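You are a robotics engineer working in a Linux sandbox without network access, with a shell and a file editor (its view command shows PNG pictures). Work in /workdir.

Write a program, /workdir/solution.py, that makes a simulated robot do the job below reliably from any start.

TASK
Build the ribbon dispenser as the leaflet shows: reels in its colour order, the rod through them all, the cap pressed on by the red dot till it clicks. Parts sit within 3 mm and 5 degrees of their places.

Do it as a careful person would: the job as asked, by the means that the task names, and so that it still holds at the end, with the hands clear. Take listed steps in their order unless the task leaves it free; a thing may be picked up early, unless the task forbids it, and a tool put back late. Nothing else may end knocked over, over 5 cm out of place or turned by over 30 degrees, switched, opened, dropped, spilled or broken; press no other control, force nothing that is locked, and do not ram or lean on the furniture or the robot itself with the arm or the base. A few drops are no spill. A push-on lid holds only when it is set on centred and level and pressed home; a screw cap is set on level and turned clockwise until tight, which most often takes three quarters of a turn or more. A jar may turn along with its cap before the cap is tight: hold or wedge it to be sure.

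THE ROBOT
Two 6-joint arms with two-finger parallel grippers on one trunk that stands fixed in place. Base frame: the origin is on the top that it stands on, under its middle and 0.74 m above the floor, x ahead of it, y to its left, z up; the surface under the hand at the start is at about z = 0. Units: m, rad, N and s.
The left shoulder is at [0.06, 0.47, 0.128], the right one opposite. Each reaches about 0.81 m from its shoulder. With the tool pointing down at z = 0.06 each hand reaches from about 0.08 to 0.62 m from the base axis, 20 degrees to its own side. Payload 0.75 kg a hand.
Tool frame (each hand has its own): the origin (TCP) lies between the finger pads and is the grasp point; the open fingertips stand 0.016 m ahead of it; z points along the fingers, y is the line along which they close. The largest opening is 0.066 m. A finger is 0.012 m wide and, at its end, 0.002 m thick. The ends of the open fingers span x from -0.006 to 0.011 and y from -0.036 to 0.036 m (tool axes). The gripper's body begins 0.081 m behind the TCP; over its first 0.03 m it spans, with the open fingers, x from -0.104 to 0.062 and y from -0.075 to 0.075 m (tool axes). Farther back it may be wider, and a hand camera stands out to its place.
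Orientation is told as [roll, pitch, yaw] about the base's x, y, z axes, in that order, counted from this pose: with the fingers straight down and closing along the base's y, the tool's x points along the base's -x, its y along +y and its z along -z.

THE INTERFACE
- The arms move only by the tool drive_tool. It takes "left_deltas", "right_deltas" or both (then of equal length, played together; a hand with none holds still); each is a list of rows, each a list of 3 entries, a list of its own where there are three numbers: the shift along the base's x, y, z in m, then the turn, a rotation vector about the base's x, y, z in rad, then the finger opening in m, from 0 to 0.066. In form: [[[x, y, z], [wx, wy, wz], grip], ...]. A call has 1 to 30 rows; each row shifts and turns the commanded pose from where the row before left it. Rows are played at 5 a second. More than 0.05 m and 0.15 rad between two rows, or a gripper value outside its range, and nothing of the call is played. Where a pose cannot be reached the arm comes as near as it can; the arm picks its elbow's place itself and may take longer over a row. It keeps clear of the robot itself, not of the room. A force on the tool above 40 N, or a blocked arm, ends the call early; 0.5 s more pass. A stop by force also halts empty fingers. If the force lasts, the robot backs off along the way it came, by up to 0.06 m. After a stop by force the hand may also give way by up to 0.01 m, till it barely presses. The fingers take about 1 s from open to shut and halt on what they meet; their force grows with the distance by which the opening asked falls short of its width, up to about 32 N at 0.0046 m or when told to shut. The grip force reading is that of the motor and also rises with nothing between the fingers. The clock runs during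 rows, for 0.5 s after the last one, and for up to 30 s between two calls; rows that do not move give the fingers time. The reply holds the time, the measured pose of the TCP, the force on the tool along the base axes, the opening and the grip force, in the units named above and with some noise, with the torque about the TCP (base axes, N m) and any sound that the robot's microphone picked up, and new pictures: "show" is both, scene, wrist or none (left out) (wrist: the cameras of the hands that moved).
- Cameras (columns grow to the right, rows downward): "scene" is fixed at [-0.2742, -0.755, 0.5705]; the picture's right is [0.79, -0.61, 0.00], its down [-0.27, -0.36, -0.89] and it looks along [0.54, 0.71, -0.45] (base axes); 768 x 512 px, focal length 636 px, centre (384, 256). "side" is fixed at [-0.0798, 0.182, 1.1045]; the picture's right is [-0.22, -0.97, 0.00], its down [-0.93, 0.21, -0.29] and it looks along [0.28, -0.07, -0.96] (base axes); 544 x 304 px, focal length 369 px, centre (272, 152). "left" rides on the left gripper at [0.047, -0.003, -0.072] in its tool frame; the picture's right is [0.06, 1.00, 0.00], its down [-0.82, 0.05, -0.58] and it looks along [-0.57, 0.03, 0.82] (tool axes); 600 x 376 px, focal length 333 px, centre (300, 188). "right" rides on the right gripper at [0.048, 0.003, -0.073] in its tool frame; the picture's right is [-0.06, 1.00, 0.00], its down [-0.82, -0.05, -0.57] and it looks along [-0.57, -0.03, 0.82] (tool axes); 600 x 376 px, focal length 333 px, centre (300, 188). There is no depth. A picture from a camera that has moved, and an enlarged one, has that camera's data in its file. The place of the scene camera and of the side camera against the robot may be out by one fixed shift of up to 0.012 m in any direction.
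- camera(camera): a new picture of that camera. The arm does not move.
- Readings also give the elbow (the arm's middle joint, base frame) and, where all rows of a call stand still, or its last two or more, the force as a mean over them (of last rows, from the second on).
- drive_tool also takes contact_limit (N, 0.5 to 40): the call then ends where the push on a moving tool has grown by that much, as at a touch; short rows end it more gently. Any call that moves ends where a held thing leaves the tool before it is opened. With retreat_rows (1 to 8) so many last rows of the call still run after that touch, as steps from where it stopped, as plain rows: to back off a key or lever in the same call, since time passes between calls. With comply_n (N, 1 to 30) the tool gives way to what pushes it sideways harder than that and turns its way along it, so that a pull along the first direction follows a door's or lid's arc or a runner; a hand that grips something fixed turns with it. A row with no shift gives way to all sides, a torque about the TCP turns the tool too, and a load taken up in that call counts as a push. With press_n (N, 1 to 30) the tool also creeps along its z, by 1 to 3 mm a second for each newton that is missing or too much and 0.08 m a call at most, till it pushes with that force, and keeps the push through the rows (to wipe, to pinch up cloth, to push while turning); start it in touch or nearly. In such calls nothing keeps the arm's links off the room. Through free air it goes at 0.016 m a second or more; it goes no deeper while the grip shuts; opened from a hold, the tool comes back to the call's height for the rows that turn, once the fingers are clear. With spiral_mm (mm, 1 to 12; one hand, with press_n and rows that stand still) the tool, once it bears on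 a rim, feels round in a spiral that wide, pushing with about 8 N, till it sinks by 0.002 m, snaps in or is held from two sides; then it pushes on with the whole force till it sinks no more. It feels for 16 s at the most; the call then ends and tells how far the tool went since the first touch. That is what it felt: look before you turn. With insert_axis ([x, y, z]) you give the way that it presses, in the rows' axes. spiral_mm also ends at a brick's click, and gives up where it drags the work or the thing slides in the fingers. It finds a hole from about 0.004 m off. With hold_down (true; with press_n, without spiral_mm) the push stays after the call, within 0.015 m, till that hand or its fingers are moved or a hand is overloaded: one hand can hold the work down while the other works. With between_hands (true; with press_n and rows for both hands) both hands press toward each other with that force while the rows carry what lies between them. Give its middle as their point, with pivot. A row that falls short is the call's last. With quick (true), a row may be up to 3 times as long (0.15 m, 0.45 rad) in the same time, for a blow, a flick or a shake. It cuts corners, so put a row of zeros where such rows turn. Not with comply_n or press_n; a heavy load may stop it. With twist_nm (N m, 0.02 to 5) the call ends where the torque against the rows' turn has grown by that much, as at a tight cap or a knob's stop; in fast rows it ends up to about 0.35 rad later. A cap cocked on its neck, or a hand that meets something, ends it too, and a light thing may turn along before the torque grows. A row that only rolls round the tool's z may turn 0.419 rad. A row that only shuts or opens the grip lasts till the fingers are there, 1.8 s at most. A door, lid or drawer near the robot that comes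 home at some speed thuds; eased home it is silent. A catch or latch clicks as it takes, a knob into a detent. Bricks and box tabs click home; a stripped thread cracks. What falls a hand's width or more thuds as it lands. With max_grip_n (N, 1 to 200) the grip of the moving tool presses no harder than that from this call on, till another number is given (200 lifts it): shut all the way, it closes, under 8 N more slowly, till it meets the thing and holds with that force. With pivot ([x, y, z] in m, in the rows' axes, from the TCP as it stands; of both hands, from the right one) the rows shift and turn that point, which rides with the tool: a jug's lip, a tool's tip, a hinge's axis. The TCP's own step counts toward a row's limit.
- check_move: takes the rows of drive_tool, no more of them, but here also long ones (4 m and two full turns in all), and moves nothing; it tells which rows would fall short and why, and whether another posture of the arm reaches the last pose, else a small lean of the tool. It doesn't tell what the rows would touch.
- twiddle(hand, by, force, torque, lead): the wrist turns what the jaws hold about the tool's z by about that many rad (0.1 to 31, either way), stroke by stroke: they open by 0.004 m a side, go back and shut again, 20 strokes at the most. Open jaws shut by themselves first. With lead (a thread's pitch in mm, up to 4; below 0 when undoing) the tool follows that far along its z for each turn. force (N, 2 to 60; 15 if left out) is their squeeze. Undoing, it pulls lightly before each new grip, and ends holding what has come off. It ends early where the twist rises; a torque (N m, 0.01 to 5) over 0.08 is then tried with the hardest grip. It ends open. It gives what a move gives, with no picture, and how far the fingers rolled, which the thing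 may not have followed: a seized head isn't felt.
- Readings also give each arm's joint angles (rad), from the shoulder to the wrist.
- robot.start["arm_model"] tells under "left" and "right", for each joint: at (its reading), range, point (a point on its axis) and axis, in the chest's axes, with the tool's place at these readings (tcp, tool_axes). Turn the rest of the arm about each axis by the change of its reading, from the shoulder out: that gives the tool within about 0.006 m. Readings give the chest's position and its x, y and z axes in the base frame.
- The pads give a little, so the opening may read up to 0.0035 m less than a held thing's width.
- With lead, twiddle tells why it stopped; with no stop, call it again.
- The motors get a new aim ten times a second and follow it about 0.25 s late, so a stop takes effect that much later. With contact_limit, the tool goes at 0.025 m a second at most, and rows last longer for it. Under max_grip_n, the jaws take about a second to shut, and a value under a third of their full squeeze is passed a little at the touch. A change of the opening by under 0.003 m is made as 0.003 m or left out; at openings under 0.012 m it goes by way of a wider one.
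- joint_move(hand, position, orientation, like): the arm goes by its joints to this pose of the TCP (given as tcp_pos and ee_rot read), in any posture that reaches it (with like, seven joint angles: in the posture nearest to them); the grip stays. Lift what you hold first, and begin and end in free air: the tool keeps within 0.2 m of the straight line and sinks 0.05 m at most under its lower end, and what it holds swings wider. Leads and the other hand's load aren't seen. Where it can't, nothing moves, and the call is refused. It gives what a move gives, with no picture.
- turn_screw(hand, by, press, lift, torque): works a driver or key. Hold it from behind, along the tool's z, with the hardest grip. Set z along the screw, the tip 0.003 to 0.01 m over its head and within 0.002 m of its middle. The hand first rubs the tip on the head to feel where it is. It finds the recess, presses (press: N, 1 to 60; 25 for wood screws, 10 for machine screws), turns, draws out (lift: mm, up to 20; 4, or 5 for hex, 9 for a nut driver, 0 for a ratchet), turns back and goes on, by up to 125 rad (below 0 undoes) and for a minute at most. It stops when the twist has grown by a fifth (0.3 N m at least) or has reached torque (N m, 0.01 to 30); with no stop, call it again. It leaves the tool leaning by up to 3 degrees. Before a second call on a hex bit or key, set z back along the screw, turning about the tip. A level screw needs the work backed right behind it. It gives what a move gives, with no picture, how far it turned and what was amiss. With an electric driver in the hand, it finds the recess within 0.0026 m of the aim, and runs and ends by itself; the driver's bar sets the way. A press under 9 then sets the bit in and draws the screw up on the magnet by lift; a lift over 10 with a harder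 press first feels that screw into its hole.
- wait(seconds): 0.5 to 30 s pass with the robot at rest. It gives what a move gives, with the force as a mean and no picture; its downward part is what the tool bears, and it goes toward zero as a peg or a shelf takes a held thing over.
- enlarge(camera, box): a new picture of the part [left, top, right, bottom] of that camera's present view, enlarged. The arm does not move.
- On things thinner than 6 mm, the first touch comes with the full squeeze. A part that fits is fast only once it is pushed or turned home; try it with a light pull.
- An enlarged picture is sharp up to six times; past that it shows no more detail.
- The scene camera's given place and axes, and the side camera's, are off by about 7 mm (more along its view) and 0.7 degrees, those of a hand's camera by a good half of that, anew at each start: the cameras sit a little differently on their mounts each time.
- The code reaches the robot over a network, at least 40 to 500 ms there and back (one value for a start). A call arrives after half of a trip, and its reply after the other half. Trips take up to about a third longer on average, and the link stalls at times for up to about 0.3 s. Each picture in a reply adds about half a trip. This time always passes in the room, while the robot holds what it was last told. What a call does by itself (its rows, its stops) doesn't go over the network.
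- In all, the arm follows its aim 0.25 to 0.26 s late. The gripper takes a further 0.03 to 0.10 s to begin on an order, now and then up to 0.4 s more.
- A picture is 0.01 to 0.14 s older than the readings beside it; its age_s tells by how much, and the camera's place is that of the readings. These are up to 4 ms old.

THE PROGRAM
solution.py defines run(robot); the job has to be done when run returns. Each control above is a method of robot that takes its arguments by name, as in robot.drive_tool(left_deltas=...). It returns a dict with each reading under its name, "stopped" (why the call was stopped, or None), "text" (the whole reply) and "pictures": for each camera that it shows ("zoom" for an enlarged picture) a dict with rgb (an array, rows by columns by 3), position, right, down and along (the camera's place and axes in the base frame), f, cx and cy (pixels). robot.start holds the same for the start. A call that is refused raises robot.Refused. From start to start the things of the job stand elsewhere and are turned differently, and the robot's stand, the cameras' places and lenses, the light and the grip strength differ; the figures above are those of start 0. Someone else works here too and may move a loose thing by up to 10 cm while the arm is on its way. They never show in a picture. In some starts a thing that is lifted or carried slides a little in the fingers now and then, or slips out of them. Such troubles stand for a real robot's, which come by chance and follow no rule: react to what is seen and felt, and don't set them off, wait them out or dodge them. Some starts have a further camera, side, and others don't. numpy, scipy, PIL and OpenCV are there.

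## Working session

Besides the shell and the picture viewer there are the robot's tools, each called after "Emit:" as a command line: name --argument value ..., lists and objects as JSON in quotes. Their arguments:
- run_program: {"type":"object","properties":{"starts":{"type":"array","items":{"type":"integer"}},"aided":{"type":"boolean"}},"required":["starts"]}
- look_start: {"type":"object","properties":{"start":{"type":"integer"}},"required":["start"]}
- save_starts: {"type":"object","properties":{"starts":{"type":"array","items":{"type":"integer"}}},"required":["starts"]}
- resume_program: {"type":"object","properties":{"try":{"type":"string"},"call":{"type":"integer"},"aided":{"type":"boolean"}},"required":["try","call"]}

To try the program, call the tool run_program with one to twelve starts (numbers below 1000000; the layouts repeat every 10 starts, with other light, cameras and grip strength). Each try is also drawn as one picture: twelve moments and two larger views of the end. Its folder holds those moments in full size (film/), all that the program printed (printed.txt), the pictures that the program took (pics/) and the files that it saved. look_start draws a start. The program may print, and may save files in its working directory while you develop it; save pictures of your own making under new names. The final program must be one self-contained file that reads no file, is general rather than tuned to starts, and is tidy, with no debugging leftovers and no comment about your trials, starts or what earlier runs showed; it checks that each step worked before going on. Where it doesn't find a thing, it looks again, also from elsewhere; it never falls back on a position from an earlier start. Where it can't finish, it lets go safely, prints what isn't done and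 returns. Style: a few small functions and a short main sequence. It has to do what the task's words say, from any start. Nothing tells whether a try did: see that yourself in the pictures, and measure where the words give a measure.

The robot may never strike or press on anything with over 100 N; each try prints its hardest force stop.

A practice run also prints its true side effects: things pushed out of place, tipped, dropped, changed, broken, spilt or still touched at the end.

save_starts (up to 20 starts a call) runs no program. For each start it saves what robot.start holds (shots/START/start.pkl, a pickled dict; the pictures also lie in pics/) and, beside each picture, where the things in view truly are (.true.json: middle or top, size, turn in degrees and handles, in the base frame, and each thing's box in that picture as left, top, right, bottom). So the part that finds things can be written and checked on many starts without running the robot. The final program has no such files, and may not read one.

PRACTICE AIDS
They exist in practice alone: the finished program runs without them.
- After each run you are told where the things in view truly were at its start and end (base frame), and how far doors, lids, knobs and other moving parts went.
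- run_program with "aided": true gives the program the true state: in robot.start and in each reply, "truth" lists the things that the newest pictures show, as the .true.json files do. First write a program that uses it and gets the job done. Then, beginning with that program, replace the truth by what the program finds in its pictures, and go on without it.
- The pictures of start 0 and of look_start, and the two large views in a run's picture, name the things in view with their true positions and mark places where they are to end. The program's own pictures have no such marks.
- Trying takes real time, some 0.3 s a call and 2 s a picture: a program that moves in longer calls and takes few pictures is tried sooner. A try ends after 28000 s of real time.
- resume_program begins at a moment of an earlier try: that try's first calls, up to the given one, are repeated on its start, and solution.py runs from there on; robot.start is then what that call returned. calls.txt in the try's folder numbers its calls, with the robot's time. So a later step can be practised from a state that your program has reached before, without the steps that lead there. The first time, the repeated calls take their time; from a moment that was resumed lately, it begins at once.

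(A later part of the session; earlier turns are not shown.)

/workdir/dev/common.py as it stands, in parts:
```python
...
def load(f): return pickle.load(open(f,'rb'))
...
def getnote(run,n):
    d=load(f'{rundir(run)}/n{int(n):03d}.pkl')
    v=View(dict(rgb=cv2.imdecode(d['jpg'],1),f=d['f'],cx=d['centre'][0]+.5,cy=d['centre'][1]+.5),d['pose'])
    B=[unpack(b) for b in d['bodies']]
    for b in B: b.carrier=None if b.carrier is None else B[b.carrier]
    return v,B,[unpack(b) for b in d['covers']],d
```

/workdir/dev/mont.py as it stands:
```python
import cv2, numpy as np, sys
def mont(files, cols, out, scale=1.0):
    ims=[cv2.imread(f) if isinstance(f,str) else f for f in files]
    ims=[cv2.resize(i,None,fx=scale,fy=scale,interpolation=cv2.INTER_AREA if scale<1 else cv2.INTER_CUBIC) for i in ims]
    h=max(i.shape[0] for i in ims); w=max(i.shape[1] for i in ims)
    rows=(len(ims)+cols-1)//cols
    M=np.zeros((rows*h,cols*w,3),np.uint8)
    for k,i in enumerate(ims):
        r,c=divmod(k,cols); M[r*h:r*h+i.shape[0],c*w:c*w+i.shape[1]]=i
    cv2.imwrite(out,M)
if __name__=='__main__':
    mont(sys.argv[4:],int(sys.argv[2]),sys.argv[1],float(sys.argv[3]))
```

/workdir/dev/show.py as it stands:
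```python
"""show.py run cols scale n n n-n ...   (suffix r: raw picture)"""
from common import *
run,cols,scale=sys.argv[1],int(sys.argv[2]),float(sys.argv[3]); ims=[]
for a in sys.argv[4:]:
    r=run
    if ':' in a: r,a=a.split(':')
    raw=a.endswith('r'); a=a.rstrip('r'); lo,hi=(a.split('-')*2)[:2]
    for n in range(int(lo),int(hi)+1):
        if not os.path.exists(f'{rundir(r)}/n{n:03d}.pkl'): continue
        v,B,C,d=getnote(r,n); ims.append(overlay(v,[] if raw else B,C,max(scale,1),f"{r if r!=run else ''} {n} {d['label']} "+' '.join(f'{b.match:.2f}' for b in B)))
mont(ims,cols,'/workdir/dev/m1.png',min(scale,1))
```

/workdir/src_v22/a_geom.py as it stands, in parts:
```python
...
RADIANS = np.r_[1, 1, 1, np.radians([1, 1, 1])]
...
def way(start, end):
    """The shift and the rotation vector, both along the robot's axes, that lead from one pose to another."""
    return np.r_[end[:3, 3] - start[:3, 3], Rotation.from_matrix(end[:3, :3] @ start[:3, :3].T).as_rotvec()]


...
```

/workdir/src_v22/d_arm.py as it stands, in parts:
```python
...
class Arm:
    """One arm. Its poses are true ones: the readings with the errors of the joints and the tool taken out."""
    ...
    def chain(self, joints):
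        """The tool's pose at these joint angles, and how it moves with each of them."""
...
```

View /workdir/runs/033_start111/film.png

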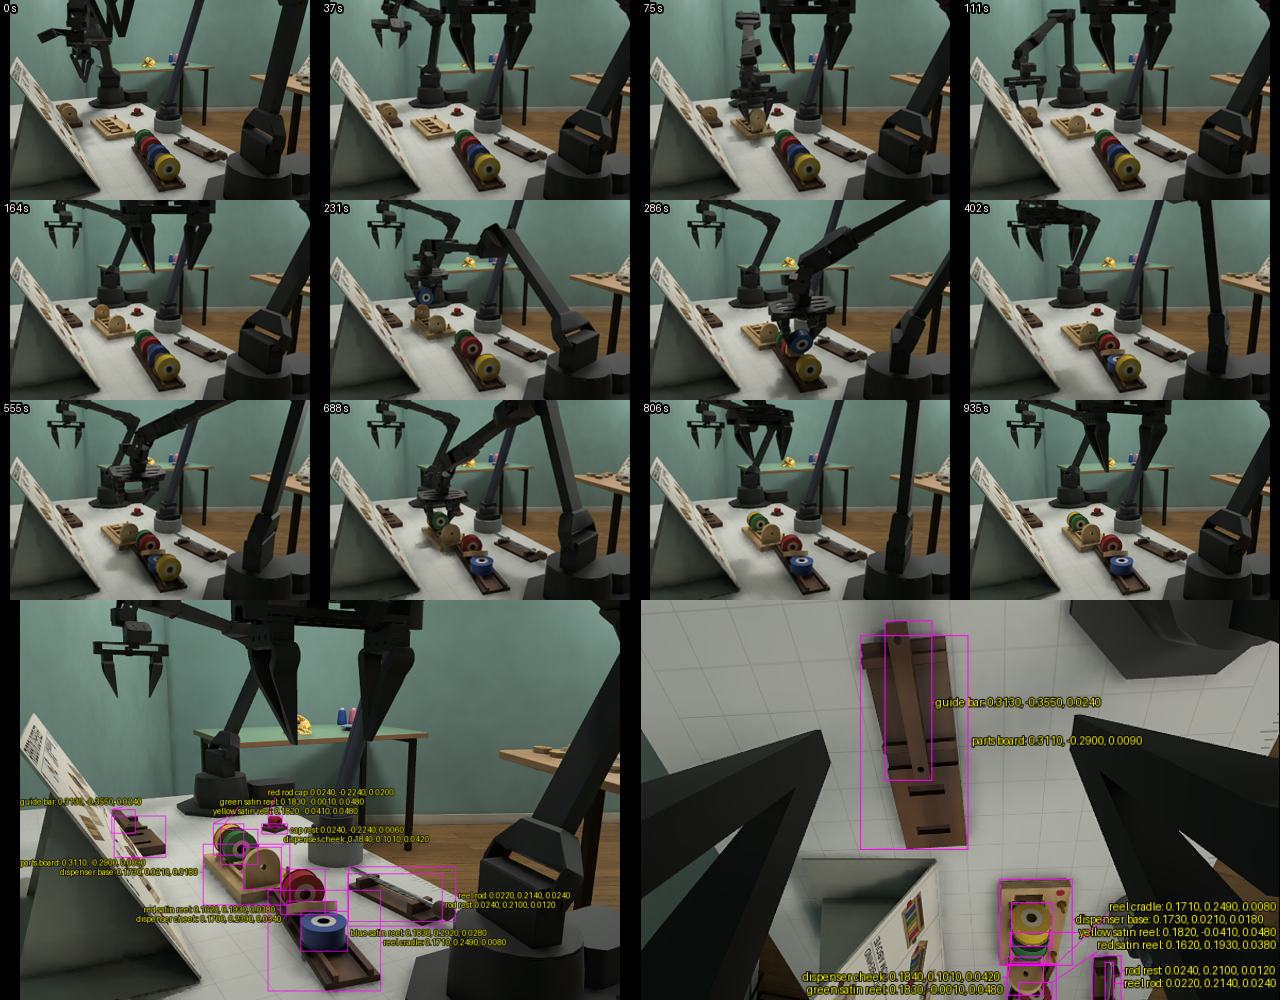

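```bash
cd /workdir; grep -A200 "STEP 9" runs/033_start112/log.txt | grep -v "learn\|sight" | head -50 | cut -c1-200; echo; grep -A22 "STEP 8" runs/033_start115/log.txt | cut -c1-420; grep -h "hold (40" runs/033*/log.txt
```

```text
[c395 t674 p57] STEP 9 call 395
[c400 t688 p57] helper left 45 [ 25.68 182.16 170.23]
[c405 t697 p60] #149 rest ['BOARD 0.90/268 [ 0. -0. -0. -0. -0.  0.]']
[c405 t697 p60] #150 guide bar ['BAR 0.91/94 [ 0.5  0.1  0.  -0.1 -0.   0. ]']
[c406 t697 p60]    unreachable right hand would fall short: row 3, 4, 5, 6, 7, 8, 9, 10, 11 (row 3: the arm would meet the robot's body; short by 0.036 m and 0.0 rad; another posture of the arm reache
[c407 t697 p60]    unreachable right hand would fall short: row 3, 4, 5, 6, 7, 8, 9, 10, 11 (row 3: the arm would meet the robot's body; short by 0.034 m and 0.0 rad; another posture of the arm reache
[c408 t697 p61]    unreachable right hand would fall short: row 3, 4, 5, 6, 7, 8, 9, 10, 11 (row 3: the arm would meet the robot's body; short by 0.039 m and 0.0 rad; another posture of the arm reache
[c409 t697 p61]    unreachable right hand would fall short: row 3, 4, 5, 6, 7, 8, 9, 10, 11 (row 3: the arm would meet the robot's body; short by 0.033 m and 0.0 rad; another posture of the arm reache
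[c410 t697 p61]    unreachable right hand would fall short: row 3, 5, 6, 7, 8, 9, 10, 11 (row 3: the arm would meet the robot's body; short by 0.013 m and 0.0 rad; another posture of the arm reaches t
[c411 t697 p61]    unreachable right hand would fall short: row 3, 5, 6, 7, 8, 9, 10, 11 (row 3: the arm would meet the robot's body; short by 0.01 m and 0.0 rad; another posture of the arm reaches th
[c412 t697 p61]    unreachable right hand would fall short: row 3, 5, 6, 7, 8, 9, 10, 11 (row 3: the arm would meet the robot's body; short by 0.015 m and 0.0 rad; another posture of the arm reaches t
[c413 t697 p61]    unreachable right hand would fall short: row 3, 5, 6, 7, 8, 9, 10, 11 (row 3: the arm would meet the robot's body; short by 0.008 m and 0.0 rad; another posture of the arm reaches t
[c414 t697 p61]    unreachable right hand would fall short: row 6, 7, 8, 9, 10, 11 (row 6: the arm would meet the robot's body; short by 0.386 m and 0.541 rad; another posture of the arm reaches the l
[c415 t697 p62] hold (0, 0, 13.5) -5 -26 margin 10
[c419 t709 p62] #151 pick guide bar [-0.3  0.1 -0.4  0.6  0.1 -0.1] z 23.3 ['BAR 0.95/191 [-0.3  0.1 -0.4  0.6  0.1 -0.1]']
[c427 t723 p62] grip 19.9 [ 0.31  0.01 -0.54 -0.15 -0.    0.22]
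[c435 t738 p65] #154 measure guide bar [ 0.6 -0.6  6.3 -0.2 -2.7  0. ] ['BAR 0.73/236 [ 5.2 -0.6  6.4 -0.2  0.8  0.1]']
[c435 t738 p65] #155 measure guide bar [ 0.6 -0.6  6.3 -0.2 -2.7  0. ] ['BAR 0.73/236 [ 5.2 -0.6  6.4 -0.2  0.8  0.1]']
[c435 t738 p76] #156 measure guide bar [-13.1  -1.3 -16.3   0.8   3.4  -0.2] ['BAR 0.76/258 [ 2.2 -2.   2.8  0.6  0.7 -0.2]']
[c435 t738 p76] #157 measure guide bar [-13.1  -1.3 -16.3   0.8   3.4  -0.2] ['BAR 0.76/258 [ 2.2 -2.   2.8  0.6  0.7 -0.2]']
[c435 t738 p76]    truth guide bar est-true [ -2.98  12.21 -12.35] yaw -107.0 tilt 26 est pitch -0.4
[c444 t765 p79] #160 measure guide bar [-1.3 -0.1  0.1  0.1 -1.1  0.1] ['BAR 0.70/245 [-1.3 -0.1  0.1  0.1 -1.1  0.1]']
[c444 t765 p79] #161 measure guide bar [-1.3 -0.1  0.1  0.1 -1.1  0.1] ['BAR 0.70/245 [-1.3 -0.1  0.1  0.1 -1.1  0.1]']
[c444 t765 p91] #162 measure guide bar [-2.  -0.  -0.4 -0.4 -1.   0. ] ['BAR 0.72/246 [-2.  -0.  -0.4 -0.4 -1.   0. ]']
[c444 t765 p91] #163 measure guide bar [-2.  -0.  -0.4 -0.4 -1.   0. ] ['BAR 0.72/246 [-2.  -0.  -0.4 -0.4 -1.   0. ]']
[c444 t765 p91]    truth guide bar est-true [ -2.59  15.51 -11.72] yaw -108.0 tilt 25 est pitch 2.25
[c444 t765 p91] line up guide bar [ 0.  0. 17.] [-2.    1.05 -0.82 -0.23 -2.22  0.15] in hand [ -17.08    2.06   22.92 -179.6    -0.17   -5.75]
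[c447 t782 p104] #166 measure guide bar [ 0.7  0.   0.1 -0.8  0.7 -0.1] ['BAR 0.73/253 [ 0.7  0.   0.1 -0.8  0.7 -0.1]']
[c447 t782 p104] #167 measure guide bar [ 0.7  0.   0.1 -0.8  0.7 -0.1] ['BAR 0.73/253 [ 0.7  0.   0.1 -0.8  0.7 -0.1]']
[c447 t782 p115] #168 measure guide bar [ 0.5 -0.1  0.  -0.8  0.2 -0. ] ['BAR 0.73/253 [ 0.5 -0.1  0.  -0.8  0.2 -0. ]']
[c447 t782 p115] #169 measure guide bar [ 0.5 -0.1  0.  -0.8  0.2 -0. ] ['BAR 0.73/253 [ 0.5 -0.1  0.  -0.8  0.2 -0. ]']
[c447 t782 p115]    truth guide bar est-true [ -2.48  13.69 -12.21] yaw -108.0 tilt 24 est pitch -0.85
[c447 t782 p115] line up guide bar [ 0.  0. 17.] [ 0.46 -0.06  0.85 -1.95  0.64 -0.12] in hand [-15.91   2.13  22.9  178.55   0.2    7.07]
[c451 t810 p128] #172 measure guide bar [ 1.  -0.1  0.6 -1.   0.  -0. ] ['BAR 0.72/246 [ 1.  -0.1  0.6 -1.   0.  -0. ]']
[c451 t810 p128] #173 measure guide bar [ 1.  -0.1  0.6 -1.   0.  -0. ] ['BAR 0.72/246 [ 1.  -0.1  0.6 -1.   0.  -0. ]']
[c451 t810 p140] #174 measure guide bar [ 0.3 -0.1  0.1 -0.8  0.1  0. ] ['BAR 0.72/245 [ 0.3 -0.1  0.1 -0.8  0.1  0. ]']
[c451 t810 p140] #175 measure guide bar [ 0.3 -0.1  0.1 -0.8  0.1  0. ] ['BAR 0.72/245 [ 0.3 -0.1  0.1 -0.8  0.1  0. ]']
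[c451 t810 p140]    truth guide bar est-true [ -2.11  12.61 -10.51] yaw -108.0 tilt 26 est pitch -0.27
[c451 t810 p140] line up guide bar [ 0.  0. 17.] [ 1.81 -0.55 -0.33 -1.71  0.04  0.01] in hand [-14.55   2.28  22.34 176.72   0.12   7.19]
[c452 t837 p140] enter guide bar [ 0.17 -0.15  7.92  0.09  0.2  -0.06] [ 0.  -2.  -2.6]
[c454 t837 p152] #178 measure guide bar [ 0.8 -0.   1.   1.3 -0.4 -0.1] ['BAR 0.73/233 [ 0.8 -0.   1.   1.3 -0.4 -0.1]']
[c454 t837 p152] #179 measure guide bar [ 0.8 -0.   1.   1.3 -0.4 -0.1] ['BAR 0.73/233 [ 0.8 -0.   1.   1.3 -0.4 -0.1]']
[c454 t837 p164] #180 measure guide bar [ 0.2  0.1 -0.   1.   0.1  0. ] ['BAR 0.74/234 [ 0.2  0.1 -0.   1.   0.1  0. ]']
[c454 t837 p164] #181 measure guide bar [ 0.2  0.1 -0.   1.   0.1  0. ] ['BAR 0.74/234 [ 0.2  0.1 -0.   1.   0.1  0. ]']
[c454 t837 p164]    truth guide bar est-true [-2.43 10.5  -9.95] yaw -108.0 tilt 27 est pitch -0.1
[c454 t837 p164] entered guide bar [ 1.06 -0.63 10.51  1.88 -0.22  0.01] in hand [-13.46   2.17  21.43 179.06   0.32   6.77]
[c455 t864 p164] lower [0.76 0.24 5.71 0.15 0.02 0.06] [ 0.  -3.1 -1.6]
[c460 t870 p165] #184 measure guide bar [-0.9 -0.4  8.2  7.   0.9 -0. ] ['BAR 0.64/249 [-0.9 -0.4  8.2  7.   0.9 -0. ]']
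[c460 t870 p165] #185 measure guide bar [-0.9 -0.4  8.2  7.   0.9 -0. ] ['BAR 0.64/249 [-0.9 -0.4  8.2  7.   0.9 -0. ]']
[c460 t870 p165] placed guide bar 0.0 [ 0. -0.  0.  0. -0.  0.]

[c291 t590 p99] STEP 8 call 291
[c296 t601 p100] #136 cap ['CAP 0.85/38 [-0.3  0.1  0.   0.  -0.9 -1.3]']
[c297 t601 p100] hold (4, 0, 12.5) 20 0 margin 10
[c301 t612 p103] #137 pick cap [-3.1  1.2 -1.   0.1  0.1 88.9] z 18.9 ['CAP 0.99/64 [ 1.2  3.1 -1.   0.1 -0.  -1.1]']
[c302 t612 p104] hold (4, 0, 12.5) 20 0 margin 10
[c308 t629 p104] #138 pick cap [ 2.9 -0.2 -1.8 -0.3 -0.8  0.6] z 17.1 ['CAP 0.92/84 [ 2.9 -0.2 -1.8 -0.3 -0.8  0.6]']
[c317 t646 p104]   << drive_tool {'right hand out of reach, approached as far as the arm can': "row 5 (row 5: the arm would meet the robot's body; short by 0.009 m and 0.0 rad)"}
[c317 t646 p104] TROUBLE cap a move was cut short: out of reach
[c319 t648 p104]   << drive_tool {'right hand out of reach, approached as far as the arm can': "row 1 (row 1: the arm would meet the robot's body; short by 0.009 m and 0.017 rad)"}
[c319 t648 p104] TROUBLE cap a move was cut short: out of reach
[c321 t651 p104]   << drive_tool {'right hand out of reach, approached as far as the arm can': "row 1 (row 1: the arm would meet the robot's body; short by 0.009 m and 0.017 rad)"}
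[c321 t651 p104] TROUBLE cap a move was cut short: out of reach
[c323 t653 p104]   << drive_tool {'right hand out of reach, approached as far as the arm can': "row 1 (row 1: the arm would meet the robot's body; short by 0.009 m and 0.017 rad)"}
[c323 t653 p104] TROUBLE cap a move was cut short: out of reach
[c325 t656 p104]   << drive_tool {'right hand out of reach, approached as far as the arm can': "row 1 (row 1: the arm would meet the robot's body; short by 0.009 m and 0.017 rad)"}
[c325 t656 p104] TROUBLE cap a move was cut short: out of reach
[c327 t658 p104]   << drive_tool {'right hand out of reach, approached as far as the arm can': "row 1 (row 1: the arm would meet the robot's body; short by 0.009 m and 0.017 rad)"}
[c334 t674 p104]   << drive_tool {'right hand out of reach, approached as far as the arm can': "row 1 (row 1: the arm would meet the robot's body; short by 0.009 m and 0.017 rad)"}
[c335 t675 p104]   << drive_tool {'right hand out of reach, approached as far as the arm can': "row 1 (row 1: the arm would meet the robot's body; short by 0.008 m and 0.017 rad)"}
[c455 t803 p159] hold (40, 0, 13.5) -5 0 margin 10
[c355 t703 p197] hold (40, 0, 13.5) -5 0 margin 10
[c387 t931 p318] hold (40, 0, 13.5) -5 0 margin 10
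```

```bash
cd /workdir; cat > dev/endreel.py <<'E'
import glob,re,sys,numpy as np
np.set_printoptions(precision=1,suppress=True,linewidth=200)
def arr(s): return [np.array(x.split(),float) for x in re.findall(r'\[([-\d. e+]+)\]',s)]
for c in ('red','blue'):
  rows=[]
  for d in sorted(sum((glob.glob(f'/workdir/runs/{r}_*') for r in sys.argv[1:]),[])):
    ent=None;hold=None
    for l in open(d+'/log.txt'):
        if '] hold' in l: hold=l.split('] hold')[1].split('margin')[0].split(')')[1]
        if f'entered {c} reel' in l: ent=arr(l)
        if f'placed {c} reel' in l and ent:
            rows.append((ent[1][0],d[-8:],hold,ent[0],ent[1][[2,4]],arr(l)[0])); ent=None
  print(c)
  for r in sorted(rows,key=lambda r:r[0]): print(f'{r[0]:.1f}',r[1],r[2],r[3][[0,4,5]],r[4],'->',r[5][[0,2,4,5]])
E
python3 dev/endreel.py 026 029 033
```

```text
red
-0.8 _start52  20 0  [ 1.4 -0.4 -0.2] [   3.3 -160.3] -> [ 0.1 -0.4 -4.2  0.2]
0.2 start115  20 0  [-0.2 -0.9  0.2] [   2.3 -160.1] -> [-0.9 -0.2 -3.1  0.4]
0.3 start128  20 0  [ 1.7 -0.3 -0.1] [   3.6 -160.4] -> [ 1.  -0.1 -0.2  0. ]
0.4 start119  20 0  [ 2.3 -0.5 -0.2] [   2.5 -160.5] -> [ 0.6  0.  -4.3 -0.3]
0.5 start213  20 0  [ 0.6 -0.3 -0.2] [   2.9 -160.3] -> [-0.6  0.2 -0.5  0.3]
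0.6 _start44  20 0  [ 1.1 -0.4 -0.1] [   3.5 -160.7] -> [ 0.5  0.6 -4.5  0.1]
0.7 start108  20 0  [ 2.3 -0.9 -0. ] [   3.9 -160.6] -> [-0.3  0.3 -3.8  0.5]
0.8 _start49  20 0  [ 1.1 -0.3  0.1] [   2.6 -159.9] -> [ 1.2 -0.1 -0.1 -0.1]
0.8 start112  20 0  [ 0.4 -0.3 -0.1] [   2.8 -160. ] -> [-0.2 -0.1 -0.4  0. ]
0.8 _start40  20 0  [ 0.7 -0.5 -0.2] [   4.2 -160.3] -> [ 0.6 -0.1 -0.6 -0. ]
0.9 start110  20 0  [-0.3 -0.2  0.1] [   3.3 -160.3] -> [ 0.1  0.  -0.3 -0. ]
1.1 _start42  20 0  [ 0.2 -0.1 -0.2] [   2.8 -160.1] -> [ 0.6 -0.4 -4.5  0. ]
1.1 start106  15 0  [ 0.3 -0.3  0.1] [   2.7 -165.2] -> [-0.2  0.3 -0.7  0.2]
1.1 _start43  20 0  [-0.2  0.1 -0.1] [   2.  -160.1] -> [-0.1  0.  -0.1  0. ]
1.4 _start41  20 0  [ 1.4 -0.5  0.2] [   1.8 -160.6] -> [ 0.8  0.1 -0.4  0. ]
1.4 start118  20 0  [ 0.9 -0.3 -0. ] [   2.8 -160.4] -> [ 0.   0.1 -0.4  0.1]
1.4 _start51  20 0  [-0.1 -0.1  0.1] [   2.9 -165.6] -> [-0.1 -0.1 -0.3  0. ]
1.4 start108  20 0  [ 2. -1.  0.] [   2.9 -160.6] -> [ 0.8  0.1 -4.5  0.2]
1.5 start117  20 0  [ 1.2 -0.5  0.2] [   3.4 -160.2] -> [ 0.9  0.  -0.6  0.1]
1.6 _start47  20 0  [-0.5 -0.1 -0. ] [   2.4 -160.2] -> [-0.3  0.1 -0.1  0. ]
1.7 _start50  20 0  [ 1.1 -0.3 -0. ] [   3.6 -160.2] -> [ 1.4 -0.1 -0.3 -0.1]
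1.8 start106  15 0  [ 1.7 -0.6 -0.2] [   2.7 -165.2] -> [ 0.2  0.3 -0.6  0.1]
1.8 _start48  20 0  [ 0.6 -0.4 -0.5] [   3.5 -160.2] -> [-0.   0.3 -0.6  0.2]
1.8 _start45  20 0  [ 1.3 -0.3  0.2] [   2.6 -159.8] -> [ 0.5  0.1 -0.2  0.1]
1.9 start102  20 0  [ 0.6 -0.1  0.3] [   2.5 -159.8] -> [ 0.6 -0.2 -0.2 -0. ]
2.4 start104  20 0  [ 1.  -0.2  0.2] [   4.  -159.7] -> [ 0.5 -0.2 -0.2  0. ]
2.6 _start42  20 0  [ 0.7 -0.3 -0. ] [   1.6 -156.1] -> [ 0.6 -0.2 -0.6 -0.1]
3.0 start108  20 0  [ 1.2 -0.5 -0.2] [   1.1 -158. ] -> [ 1.1 -0.3 -4.8  0. ]
blue
-1.7 start106  -10 -28  [-1.3 -0.3  0.1] [ 10.6 170.5] -> [ 1.4  0.6 -0.3 -0. ]
-1.3 start106  -10 -28  [-0.7 -0.5  0.2] [ 10.5 170.8] -> [ 0.9  0.4 -0.4  0.1]
-0.3 start102  20 0  [-0.  -0.1  0.2] [   2.6 -160.1] -> [ 0.3 -0.2 -0.4  0.5]
0.0 start104  20 0  [-1.6 -0.5  0.5] [   1.4 -160.2] -> [ 1.  -0.1 -0.3  0.1]
0.2 _start44  20 0  [0.  0.2 0.1] [   1.2 -159.9] -> [ 1.  -0.2 -0.5  0.5]
0.4 _start41  20 0  [-0.1 -0.5  0.5] [  -0.4 -161.7] -> [ 0.1 -0.1 -0.4  0.3]
0.5 _start45  20 0  [-1.1  0.1 -0.3] [   1.3 -160.3] -> [ 0.1 -0.1 -0.3  0.4]
0.6 _start52  20 0  [-0.2 -0.2  0.1] [   2.  -160.7] -> [ 0.3 -0.2 -0.5  0.3]
0.6 start213  20 0  [-0.8 -0.5  0. ] [   2.8 -159.9] -> [-1.3  0.  -0.1  0.3]
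0.6 start115  20 0  [-0.8  0.2 -0. ] [   1.8 -159.8] -> [-0.4 -0.3 -0.3  0.2]
0.7 start128  20 0  [-0.5 -0.  -0.1] [   1.4 -159.9] -> [-0.8 -0.1 -0.2  0.3]
0.8 _start50  20 0  [ 0.3 -0.3 -0.1] [   3.3 -159.8] -> [ 0.9 -0.3 -0.6  0.1]
0.8 start110  20 0  [-0.5 -0.2 -0. ] [   2.6 -157.8] -> [-0.9 -0.2 -0.3  0.4]
0.9 _start40  20 0  [-0.2 -0.2  0.1] [   2.9 -159.8] -> [ 1.  -0.4 -0.7  0.4]
1.0 start108  20 0  [1.  0.2 0.2] [   1.6 -160.4] -> [ 0.8 -0.1 -0.5  0.5]
1.0 start112  20 0  [-0.2 -0.2  0.3] [   2.5 -159.9] -> [-0.1 -0.3 -0.4  0.3]
1.1 _start42  20 0  [0.1 0.5 0.3] [   2.1 -159.7] -> [ 0.5 -0.2 -0.4  0.5]
1.2 start119  20 0  [ 0.6 -0.5 -0.3] [   2.8 -160. ] -> [ 0.8 -0.3 -0.6  0.4]
1.4 _start48  20 0  [-0.4  0.2 -0.1] [   1.9 -159.8] -> [-0.1 -0.2 -0.3  0.4]
1.4 start117  20 0  [-0.8 -0.6  0.6] [   2.9 -160.2] -> [ 1.  -0.2 -0.5  0.5]
1.5 start108  20 0  [-0.2  0.5  0.1] [   1.2 -160.7] -> [-0.4  0.1 -0.4  0.8]
1.8 _start47  20 0  [ 1.1  0.6 -0.5] [   3.9 -159.9] -> [-0.1 -0.2 -0.4  0.4]
1.9 _start43  20 0  [-0.2  0.1  0.1] [   2.2 -160.1] -> [-0.1 -0.2 -0.3  0.3]
2.0 start118  20 0  [0.2 0.1 0.1] [   1.7 -159.8] -> [ 1.1 -0.2 -0.6  0.3]
2.0 _start49  20 0  [ 1.6 -0.   0.3] [   2.9 -160. ] -> [ 1.2 -0.2 -0.5  0.3]
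2.2 _start51  20 0  [ 0.7 -0.8 -0.1] [   2.9 -160. ] -> [ 0.1 -0.  -0.4  0.3]
3.0 start111  15 0  [-0.6 -0.8  0.5] [   2.7 -164.5] -> [ 0.7 -0.3 -0.1  0.2]
```

```bash
cd /workdir; for f in runs/02[369]*/log.txt runs/033*/log.txt; do grep -A400 "STEP 9" $f | grep -E "\] (hold|grip) " | head -2 | cut -d']' -f2 | cut -c1-30 | tr '\n' ' '; grep -c "entered guide" $f; done | sort | awk '{print $2,$5,$6,$(NF-3),$(NF-2),$(NF-1),$NF}' | column -c 200; for s in 108 128; do echo $s; grep -A400 "STEP 9" runs/033_start$s/log.txt | grep -E "truth|line up|enter|lower|placed" | cut -c1-170; done
```

```text
108
[c470 t836 p184]    truth guide bar est-true [ 5.34 -1.99  0.32] yaw -75.0 tilt 2 est pitch 0.6
[c476 t867 p197]    truth guide bar est-true [ 4.35 -1.72  0.02] yaw -76.0 tilt 2 est pitch 0.8
[c476 t867 p197] line up guide bar [ 0.  0. 17.] [ 1.16 -0.14  1.11 -1.3  -1.16  0.05] in hand [-39.31   0.06  10.79 177.95   0.1    7.15]
[c481 t885 p210]    truth guide bar est-true [ 5.15 -3.62 -1.87] yaw -76.0 tilt 3 est pitch 0.02
[c481 t885 p210] line up guide bar [ 0.  0. 17.] [-1.55 -0.68  1.54  0.15  0.15 -0.51] in hand [-39.49   0.07  11.26 178.65   0.05   6.58]
[c486 t903 p223]    truth guide bar est-true [ 5.16 -4.02 -1.21] yaw -76.0 tilt 3 est pitch -0.1
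[c486 t903 p223] line up guide bar [ 0.  0. 17.] [ 1.54 -0.4   0.25  0.18  0.47 -0.  ] in hand [-39.42   0.11  10.87 178.83  -0.06   6.77]
[c487 t919 p223] enter guide bar [-0.72 -0.15 14.7   0.23  0.64  0.11] [ 0.1 -7.   0.8]
[c489 t919 p236]    truth guide bar est-true [ 4.79 -4.01 -0.49] yaw -76.0 tilt 3 est pitch -0.69
[c489 t919 p236] entered guide bar [-1.28 -0.26 15.38 -0.12  0.11  0.07] in hand [-39.28   0.17  10.67 179.08  -0.2    7.47]
[c496 t940 p250]    truth guide bar est-true [ 5.07 -4.56 -2.4 ] yaw -76.0 tilt 3 est pitch -0.14
[c496 t940 p250] line up guide bar [ 0.  0. 17.] [ 0.33 -0.21  0.02  0.96  0.16  0.16] in hand [ -39.38    0.09   11.26 -179.69    0.16   -6.9 ]
[c497 t956 p250] enter guide bar [-1.15  1.03 15.87  0.48  0.71 -0.01] [ 0.  -2.2  4.8]
[c499 t956 p264]    truth guide bar est-true [ 3.89 -3.89 -0.45] yaw -76.0 tilt 2 est pitch -0.14
[c499 t956 p264] entered guide bar [-1.33  0.56 15.75 -0.31  1.02 -0.1 ] in hand [ -39.3     0.04   11.23 -179.48    0.12   -5.98]
[c503 t974 p276]    truth guide bar est-true [ 3.8  -3.61 -0.96] yaw -76.0 tilt 3 est pitch -0.32
[c503 t974 p276] line up guide bar [-0.7  0.  17. ] [ 0.21  0.52  0.1  -0.6   0.64 -0.07] in hand [-39.42   0.09  10.96 179.87  -0.15   6.67]
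[c504 t989 p276] enter guide bar [-0.93  0.04 15.66  0.03  1.26 -0.02] [-0.1  0.   6.5]
[c506 t989 p289]    truth guide bar est-true [ 4.31 -4.45 -0.21] yaw -76.0 tilt 4 est pitch -0.82
[c506 t989 p289] entered guide bar [ 0.16  0.36 16.32  0.44  0.4   0.1 ] in hand [ -39.28    0.     10.79 -179.13    0.01   -7.56]
[c511 t1007 p301]    truth guide bar est-true [ 4.11 -3.19  0.55] yaw -76.0 tilt 3 est pitch 0.28
[c511 t1007 p301] line up guide bar [ 0.7  0.  17. ] [-0.95  0.33 -0.05 -0.08  0.99  0.03] in hand [ -39.24    0.06   10.29 -179.69    0.12   -7.39]
[c512 t1022 p301] enter guide bar [ 0.7  -0.08 10.99  0.13 -0.45  0.07] [-0.1 -8.7 -0.7]
[c514 t1022 p314]    truth guide bar est-true [ 3.84 -4.02  0.47] yaw -76.0 tilt 4 est pitch -2.48
[c514 t1022 p314] entered guide bar [ 0.47  0.22 12.95 -0.49  2.89  0.49] in hand [-39.08   0.13   7.35 178.89  -0.15  12.82]
[c520 t1041 p326]    truth guide bar est-true [ 3.75 -3.03 -0.86] yaw -76.0 tilt 4 est pitch 1.09
[c520 t1041 p326] line up guide bar [ 0.  0. 17.] [-0.43 -0.3   0.25 -0.68 -0.29 -0.52] in hand [-39.04   0.19   7.64 178.43  -0.32  11.44]
[c521 t1055 p326] enter guide bar [ 0.59 -1.82  5.88 -0.11 -0.12  0.75] [ 0.4 10.3 -0.3]
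[c523 t1055 p338]    truth guide bar est-true [ 3.89 -3.44 -0.17] yaw -75.0 tilt 5 est pitch 0.91
[c523 t1055 p338] entered guide bar [ 1.12 -2.08  6.53 -0.62 -0.13  1.37] in hand [-38.99   0.25   7.53 178.15  -0.36  11.47]
[c528 t1073 p350] placed guide bar 0.86 [ 0.55 -0.32 -0.25  0.89  0.39  0.1 ]
128
[c401 t967 p322]    truth guide bar est-true [ 4.12  0.9  -2.33] yaw -76.0 tilt 4 est pitch 3.31
[c406 t977 p325]    truth guide bar est-true [ 4.86  0.73 -1.54] yaw -76.0 tilt 2 est pitch 0.51
[c406 t977 p325] line up guide bar [ 0.  0. 17.] [-0.73 -0.33 -1.04 -3.08 -0.11 -0.11] in hand [-39.78   0.2   12.22 175.15   0.39   2.26]
[c412 t988 p326]    truth guide bar est-true [ 4.99  0.97 -1.86] yaw -76.0 tilt 5 est pitch 0.36
[c412 t988 p326] line up guide bar [ 0.  0. 17.] [ 0.31 -1.24  2.15  0.14 -0.47  0.05] in hand [-40.03   0.15  12.52 176.23   0.35   2.14]
[c416 t993 p329]    truth guide bar est-true [ 4.56  0.54 -1.53] yaw -76.0 tilt 5 est pitch 0.07
[c416 t993 p329] line up guide bar [ 0.  0. 17.] [ 0.58 -1.25 -0.73 -5.    0.35  0.05] in hand [-39.7    0.51  11.93 172.2    0.32   1.73]
[c417 t1000 p329] enter guide bar [ 0.63 -0.85 13.35 -0.    0.1  -0.23] [-1.2 -1.8  4.3]
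[c419 t1000 p332]    truth guide bar est-true [ 4.12 -0.58 -1.68] yaw -76.0 tilt 10 est pitch -0.19
[c419 t1000 p332] entered guide bar [ 0.72 -2.47 17.07 -0.8   0.7   0.07] in hand [-39.58   0.54  11.36 172.53   0.1    2.48]
[c426 t1012 p335]    truth guide bar est-true [ 4.13 -0.21 -1.03] yaw -76.0 tilt 10 est pitch 0.04
[c426 t1012 p335] line up guide bar [ 0.  0. 17.] [-0.33  2.85 -1.54  2.13  0.1  -0.22] in hand [-39.36   0.59  10.46 172.38  -0.     3.01]
[c433 t1025 p336]    truth guide bar est-true [ 4.52 -0.11 -1.53] yaw -76.0 tilt 8 est pitch 0.02
[c433 t1025 p336] line up guide bar [ 0.  0. 17.] [-0.08 -0.07 -0.58  1.65 -0.19  0.28] in hand [-39.6    0.46  11.3  173.59   0.05   3.23]
[c441 t1037 p337]    truth guide bar est-true [ 4.91  0.52 -1.23] yaw -76.0 tilt 7 est pitch -0.43
[c441 t1037 p337] line up guide bar [ 0.  0. 17.] [-0.42  0.14 -0.37  1.22  0.28  0.19] in hand [-39.68   0.35  11.38 174.67   0.13   3.27]
[c442 t1040 p337] enter guide bar [-0.33  1.02 14.19  0.31  0.52  0.14] [-0.5 -4.3  3.8]
[c444 t1040 p337]    truth guide bar est-true [ 4.87  0.59 -0.89] yaw -76.0 tilt 6 est pitch -0.33
[c444 t1040 p337] entered guide bar [-0.26  1.09 14.02  0.4   0.14  0.16] in hand [-39.66   0.37  11.65 174.88   0.06   2.77]
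[c449 t1047 p340]    truth guide bar est-true [ 5.55  0.33 -2.79] yaw -76.0 tilt 5 est pitch 0.24
[c449 t1047 p340] line up guide bar [-0.7  0.  17. ] [-0.3  -0.8   2.18  1.39 -0.98  0.01] in hand [-39.78   0.09  13.44 177.89   0.18   0.9 ]
[c455 t1058 p344]    truth guide bar est-true [ 4.7   0.18 -1.47] yaw -76.0 tilt 4 est pitch -2.16
[c455 t1058 p344] line up guide bar [-0.7  0.  17. ] [-0.65 -1.07 -1.99 -4.38  1.72 -0.  ] in hand [-39.67   0.45  11.27 173.22   0.16   2.96]
[c460 t1068 p344]    truth guide bar est-true [ 5.07  0.5  -1.05] yaw -76.0 tilt 8 est pitch -0.11
[c460 t1068 p344] line up guide bar [-0.7  0.  17. ] [ 0.65  1.24 -0.77  1.4  -0.47  0.18] in hand [-39.52   0.44  11.33 173.34   0.18   2.45]
[c461 t1072 p344] enter guide bar [ 0.26  1.28 13.97  0.29  0.74  0.01] [0.3 1.  7.5]
[c463 t1072 p345]    truth guide bar est-true [ 5.24  0.25 -1.68] yaw -76.0 tilt 7 est pitch -0.25
[c463 t1072 p345] entered guide bar [ 0.22  1.17 14.24  0.7   0.19  0.23] in hand [-39.58   0.46  11.76 173.74   0.03   1.89]
[c468 t1078 p346]    truth guide bar est-true [ 4.28  0.59 -1.44] yaw -76.0 tilt 6 est pitch 0.62
[c468 t1078 p346] line up guide bar [ 0.7  0.  17. ] [ 0.03  0.27  0.56  1.17  0.01 -0.15] in hand [-39.6    0.37  11.89 174.73   0.1    1.86]
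[c472 t1083 p347]    truth guide bar est-true [ 4.46  0.76 -1.26] yaw -76.0 tilt 5 est pitch 0.49
[c472 t1083 p347] line up guide bar [ 0.7  0.  17. ] [-0.    0.19 -0.78 -0.38  0.12 -0.14] in hand [-39.73   0.39  11.95 174.33   0.12   1.97]
[c473 t1087 p347] enter guide bar [-0.55 -0.6   8.94 -0.09 -0.57  0.09] [0.8 6.1 3.3]
[c475 t1087 p347]    truth guide bar est-true [ 5.48  0.65 -1.48] yaw -76.0 tilt 6 est pitch 0.37
[c475 t1087 p347] entered guide bar [-0.41 -0.68  9.24  0.96 -0.57  0.32] in hand [-39.59   0.28  11.96 175.83   0.12   2.17]
[c476 t1090 p347] lower [ 0.02 -0.55  6.56  0.02  0.06  0.27] [ 0.1  0.9 -0.4]
[c481 t1096 p348] placed guide bar 0.92 [ 0.41  0.03 -0.27  1.3   0.26  0.03]bash: column: command not found
awk: cmd. line:1: (FILENAME=- FNR=30) fatal: attempt to access field -2
```

```bash
cd /workdir; for f in runs/02[369]*/log.txt runs/033*/log.txt; do echo "${f:5:12} $(grep -A400 "STEP 9" $f | grep -E "\] (hold|grip) " | head -2 | cut -d']' -f2 | cut -c1-28 | sed 's/\[.*//;s/, 0, 13.5//;s/marg.*//' | tr '\n' ' ') n=$(grep -c "entered guide" $f) tilt $(grep "truth guide" $f | sed -E 's/.*tilt ([0-9]+) .*/\1/' | tr '\n' ' ')"; done | grep hold; cd dev; python3 - <<'E'
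from common import *
v,B,C,d=getnote('033_start128',200)
T=d['truth']; T=T['things'] if isinstance(T,dict) else T
print([t for t in T if 'bar' in t['name']])
E
```

```text
023_start30/  hold (0) 5 0   hold (0) 5 0   n=1 tilt 1 1 2 2 
023_start31/  hold (0) 5 0   hold (0) 5 0   n=1 tilt 1 1 1 
023_start35/  hold (0) 5 0   hold (0) 5 0   n=2 tilt 1 1 1 1 0 
023_start46/  hold (0) 5 0   hold (0) 5 0   n=1 tilt 2 1 2 
026_start40/  hold (0) 5 0   hold (0) 5 0   n=1 tilt 1 2 2 
026_start41/  hold (0) 5 0   hold (0) 5 0   n=1 tilt 2 2 2 
026_start42/  hold (0) 5 -26 mar  hold (0) 5 -13 mar  n=1 tilt 3 1 1 2 2 
026_start43/  hold (0) -5 -13 ma  hold (0) -5 0   n=1 tilt 1 1 1 1 
026_start44/  hold (0) 5 0   hold (0) 5 0   n=1 tilt 1 1 1 1 
026_start45/  hold (0) 5 0   hold (0) 5 0   n=1 tilt 1 1 1 1 
026_start47/  hold (0) 5 0   hold (0) 5 0   n=1 tilt 0 1 1 
026_start48/  hold (0) 5 0   hold (0) 12 0   n=2 tilt 0 2 2 1 0 1 1 
026_start49/  hold (0) 5 0   hold (0) 5 0   n=1 tilt 1 2 2 
026_start50/  hold (0) 5 0   hold (0) 5 0   n=1 tilt 1 1 2 1 
026_start51/  hold (0) 5 0   hold (0) 5 0   n=1 tilt 1 1 1 
026_start52/  hold (0) 5 -26 mar  hold (0) 5 -13 mar  n=1 tilt 1 1 2 4 
029_start102  hold (0) -10 -13 m  grip 16.9   n=1 tilt 1 1 1 1 
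029_start106  hold (0) 5 0   grip 16.8   n=1 tilt 1 0 1 
029_start108  hold (0) 5 0   grip 17.1   n=1 tilt 0 2 2 4 2 
033_start104  hold (0) 5 0   grip 17.0   n=1 tilt 0 2 2 
033_start106  hold (0) 5 0   grip 16.9   n=1 tilt 1 1 1 1 
033_start108  hold (40) -5 0 mar  grip 17.1   n=5 tilt 2 2 3 3 3 3 2 3 4 3 4 4 5 
033_start110  hold (0) 5 0   grip 16.8   n=4 tilt 1 2 3 3 4 3 2 2 3 3 3 3 
033_start112  hold (0) -5 -26 ma  grip 19.9   n=1 tilt 26 25 24 26 27 
033_start117  hold (0) 5 0   grip 16.8   n=2 tilt 0 0 0 1 1 1 1 
033_start118  hold (40) -5 0 mar  grip 16.8   n=2 tilt 9 2 3 2 2 
033_start119  hold (0) 5 0   grip 16.7   n=2 tilt 1 1 1 1 1 1 
033_start128  hold (40) -5 0 mar  grip 16.6   n=4 tilt 4 2 5 5 10 10 8 7 6 5 4 8 7 6 5 6 
033_start213  hold (0) -5 -13 ma  grip 16.8   n=2 tilt 2 0 1 0 2 1 2 1 1 
[{'name': 'guide bar', 'centre': [0.107, 0.01, 0.044], 'size': [0.156, 0.018, 0.012], 'yaw': -76.0, 'tilt': 8, 'foot_top_z': [0.036, 0.051]}]
```

```bash
cd /workdir/dev; sed -n '306,322p' ../runs/033_start115/calls.txt | cut -c1-200; python3 - <<'E'
from common import *
M=load('/workdir/runs/033_start115/moves.pkl'); st=load('/workdir/runs/033_start115/state8.pkl'); a=Arm.__new__(Arm); a.__dict__.update(st['arms']['right'])
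for m in M:
    if m['call']>296: print(m['call'],m['side'],m['goal'][:3,3],way(m['goal'],m['at'])/RADIANS,'aim',a.chain(m['aim'])[0][:3,3],m['sag']*1e3,m['force'],m['q'])
E
cd ..; python3 dev/show.py 033_start115 2 1.0 137 138
```

```text
306 627.1 s drive_tool
307 628.9 s drive_tool
308 629.2 s camera
309 631.3 s drive_tool
310 633.1 s drive_tool
311 634.9 s drive_tool
312 636.8 s drive_tool
313 638.6 s drive_tool
314 640.4 s drive_tool
315 642.2 s drive_tool
316 644.2 s drive_tool
317 646.0 s drive_tool
318 647.4 s drive_tool
319 648.4 s drive_tool
320 649.8 s drive_tool
321 650.8 s drive_tool
322 652.2 s drive_tool
298 right [ -12.72 -286.33  135.  ] [ 2.84 -7.86 -1.73  1.1  -1.23  1.94] aim [  -6.83 -279.86  130.95] [ -4.24   1.53  19.1    3.46 -37.28  -1.65] [-1.3  2.  -4. ] [ 2.26 -0.41  2.34 -0.35  1.39  2.17]
299 right [ -12.72 -286.33   89.31] [ 1.92 -6.45 -0.83  0.13 -0.59  1.  ] aim [  -9.5  -277.69   85.14] [-21.62  17.11   1.19  10.5  -40.43  -8.25] [-0.8  0.3 -5.7] [ 2.24 -0.32  2.43 -0.34  1.22  2.21]
300 right [ -12.72 -286.33   89.31] [-0.24  1.52  0.39  0.52  0.16 -0.1 ] aim [ -10.7  -272.47   85.63] [-21.24  18.1    1.33  12.37 -37.56 -10.54] [-1.   3.7 -4.2] [ 2.22 -0.3   2.41 -0.34  1.21  2.21]
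303 right [  16.3  -309.83  135.  ] [-0.75  3.05  8.98  1.34  2.35  0.42] aim [  20.72 -294.11  137.06] [ -1.24  34.88  14.34  -7.63 -34.71   9.46] [ 0.5 -4.9  0.1] [ 1.88 -0.9   2.57 -0.09  1.09  0.2 ]
304 right [  16.3  -309.83   87.78] [ 1.1  -4.03 -2.42 -1.47  0.43  0.59] aim [  21.13 -299.61   82.48] [ 18.76  34.49  11.95 -27.63 -45.66  29.46] [-2.3  2.2 -3.7] [ 1.91 -0.82  2.73 -0.13  0.91  0.25]
305 right [  16.3  -309.83   87.78] [-1.35  1.68  3.37  0.4   0.67  1.08] aim [  19.09 -296.62   84.55] [ 29.26  34.49  15.77 -40.13 -45.33  41.96] [ 0.1  5.3 -0.8] [ 1.92 -0.82  2.72 -0.14  0.89  0.26]
306 right [  16.3  -309.83   87.78] [-0.27 -2.01 -0.74 -0.2  -0.3   1.44] aim [  19.39 -297.32   83.56] [ 28.87  37.3   13.92 -43.16 -47.66  54.46] [-0.9  4.9 -0.9] [ 1.94 -0.82  2.73 -0.16  0.9   0.28]
307 right [  16.3  -309.83   87.78] [-1.    1.26  1.68  0.19  0.13  0.88] aim [  19.46 -296.32   83.93] [ 32.11  37.17  16.51 -48.25 -47.    66.96] [-3.4  5.8  1. ] [ 1.94 -0.82  2.72 -0.15  0.89  0.29]
309 right [  15.87 -305.17   67.44] [ 0.41 -4.44 -2.49 -0.52 -0.15  0.53] aim [  18.83 -294.26   62.04] [ 29.05  44.72   7.81 -51.2  -53.03  73.48] [ 1.2 -1.  -5.4] [ 1.91 -0.75  2.78 -0.14  0.79  0.26]
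310 right [  15.87 -305.17   67.44] [ 0.14  1.39  1.12 -0.07 -0.09  0.12] aim [  18.28 -290.71   63.96] [ 31.35  42.08  11.11 -52.09 -54.22  77.51] [-0.7  5.7 -2.9] [ 1.91 -0.73  2.76 -0.14  0.79  0.26]
311 right [  15.87 -305.17   67.44] [-1.15  1.98  4.94  1.44  0.63  0.12] aim [  18.2  -291.42   63.46] [ 31.77  54.41  12.16 -54.15 -53.74  79.95] [ 1.3 -2.8  3.1] [ 1.91 -0.76  2.76 -0.14  0.78  0.27]
312 right [  15.87 -305.17   67.44] [ 0.79 -2.23 -2.98 -0.97 -0.22  0.12] aim [  18.83 -292.49   60.9 ] [ 34.05  49.31  10.63 -56.95 -55.43  84.93] [-2.7  0.6 -4.7] [ 1.91 -0.73  2.77 -0.14  0.79  0.26]
313 right [  15.87 -305.17   67.44] [-1.15  2.61  3.84  1.17  0.34 -0.21] aim [  18.28 -291.34   62.48] [ 31.06  55.65  12.69 -53.92 -53.68  78.29] [ 2.  -2.9  1.7] [ 1.92 -0.75  2.76 -0.15  0.78  0.28]
314 right [  15.87 -305.17   67.44] [ 0.85 -1.85 -2.46 -0.63 -0.29 -0.04] aim [  19.03 -292.73   60.5 ] [ 30.75  52.5   10.71 -52.9  -54.67  77.22] [ 1.6  2.5 -4.1] [ 1.91 -0.73  2.77 -0.14  0.79  0.27]
315 right [  15.87 -305.17   67.44] [-0.69  2.43  2.89  0.91  0.26  0.  ] aim [  18.55 -291.79   61.74] [ 30.71  56.6   12.48 -52.14 -52.31  76.64] [2.5 0.4 3.3] [ 1.91 -0.74  2.76 -0.14  0.78  0.27]
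316 right [  15.87 -305.17   67.44] [ 0.42 -3.15 -3.41 -0.92 -0.22  0.24] aim [  19.01 -293.04   60.27] [ 30.71  53.41   9.29 -54.1  -53.95  79.52] [-1.5 -1.1 -2.6] [ 1.91 -0.73  2.77 -0.14  0.79  0.26]
329 left [137.83  59.58 104.19] [-0.03 -1.38 -0.   -0.24 -0.   -0.06] aim [140.17 -48.45 111.2 ] [ -1.04   0.06 -19.49  -0.27   4.26  -3.24] [ 0.3 -1.7 -1.7] [ 1.47  0.1   1.93 -0.25  0.79  0.69]
330 left [250. 440. 290.] [ 2.17  0.89  5.94 -0.75  0.45 -0.32] aim [ 256.61 -440.08  294.41] [ 15.87 -11.77   0.51 -12.1  -12.69  15.08] [ 0.2  0.7 -2.4] [ 0.15 -0.52  1.83 -0.01  1.8  -1.35]
331 left [250. 440. 290.] [-0.36  1.51  3.75 -0.26 -0.42  0.1 ] aim [ 255.48 -439.25  290.99] [ 21.37  -9.79   5.65 -13.87 -15.78  19.31] [-0.2  0.8 -1.3] [ 0.16 -0.53  1.85 -0.02  1.78 -1.34]
332 left [250. 440. 290.] [ 1.23 -0.03  0.29  0.12  0.07  0.11] aim [ 255.66 -438.46  289.09] [ 20.9  -12.37   7.84 -12.95 -16.2   18.1 ] [ 0.5  0.1 -3. ] [ 0.18 -0.53  1.86 -0.03  1.78 -1.33]
```

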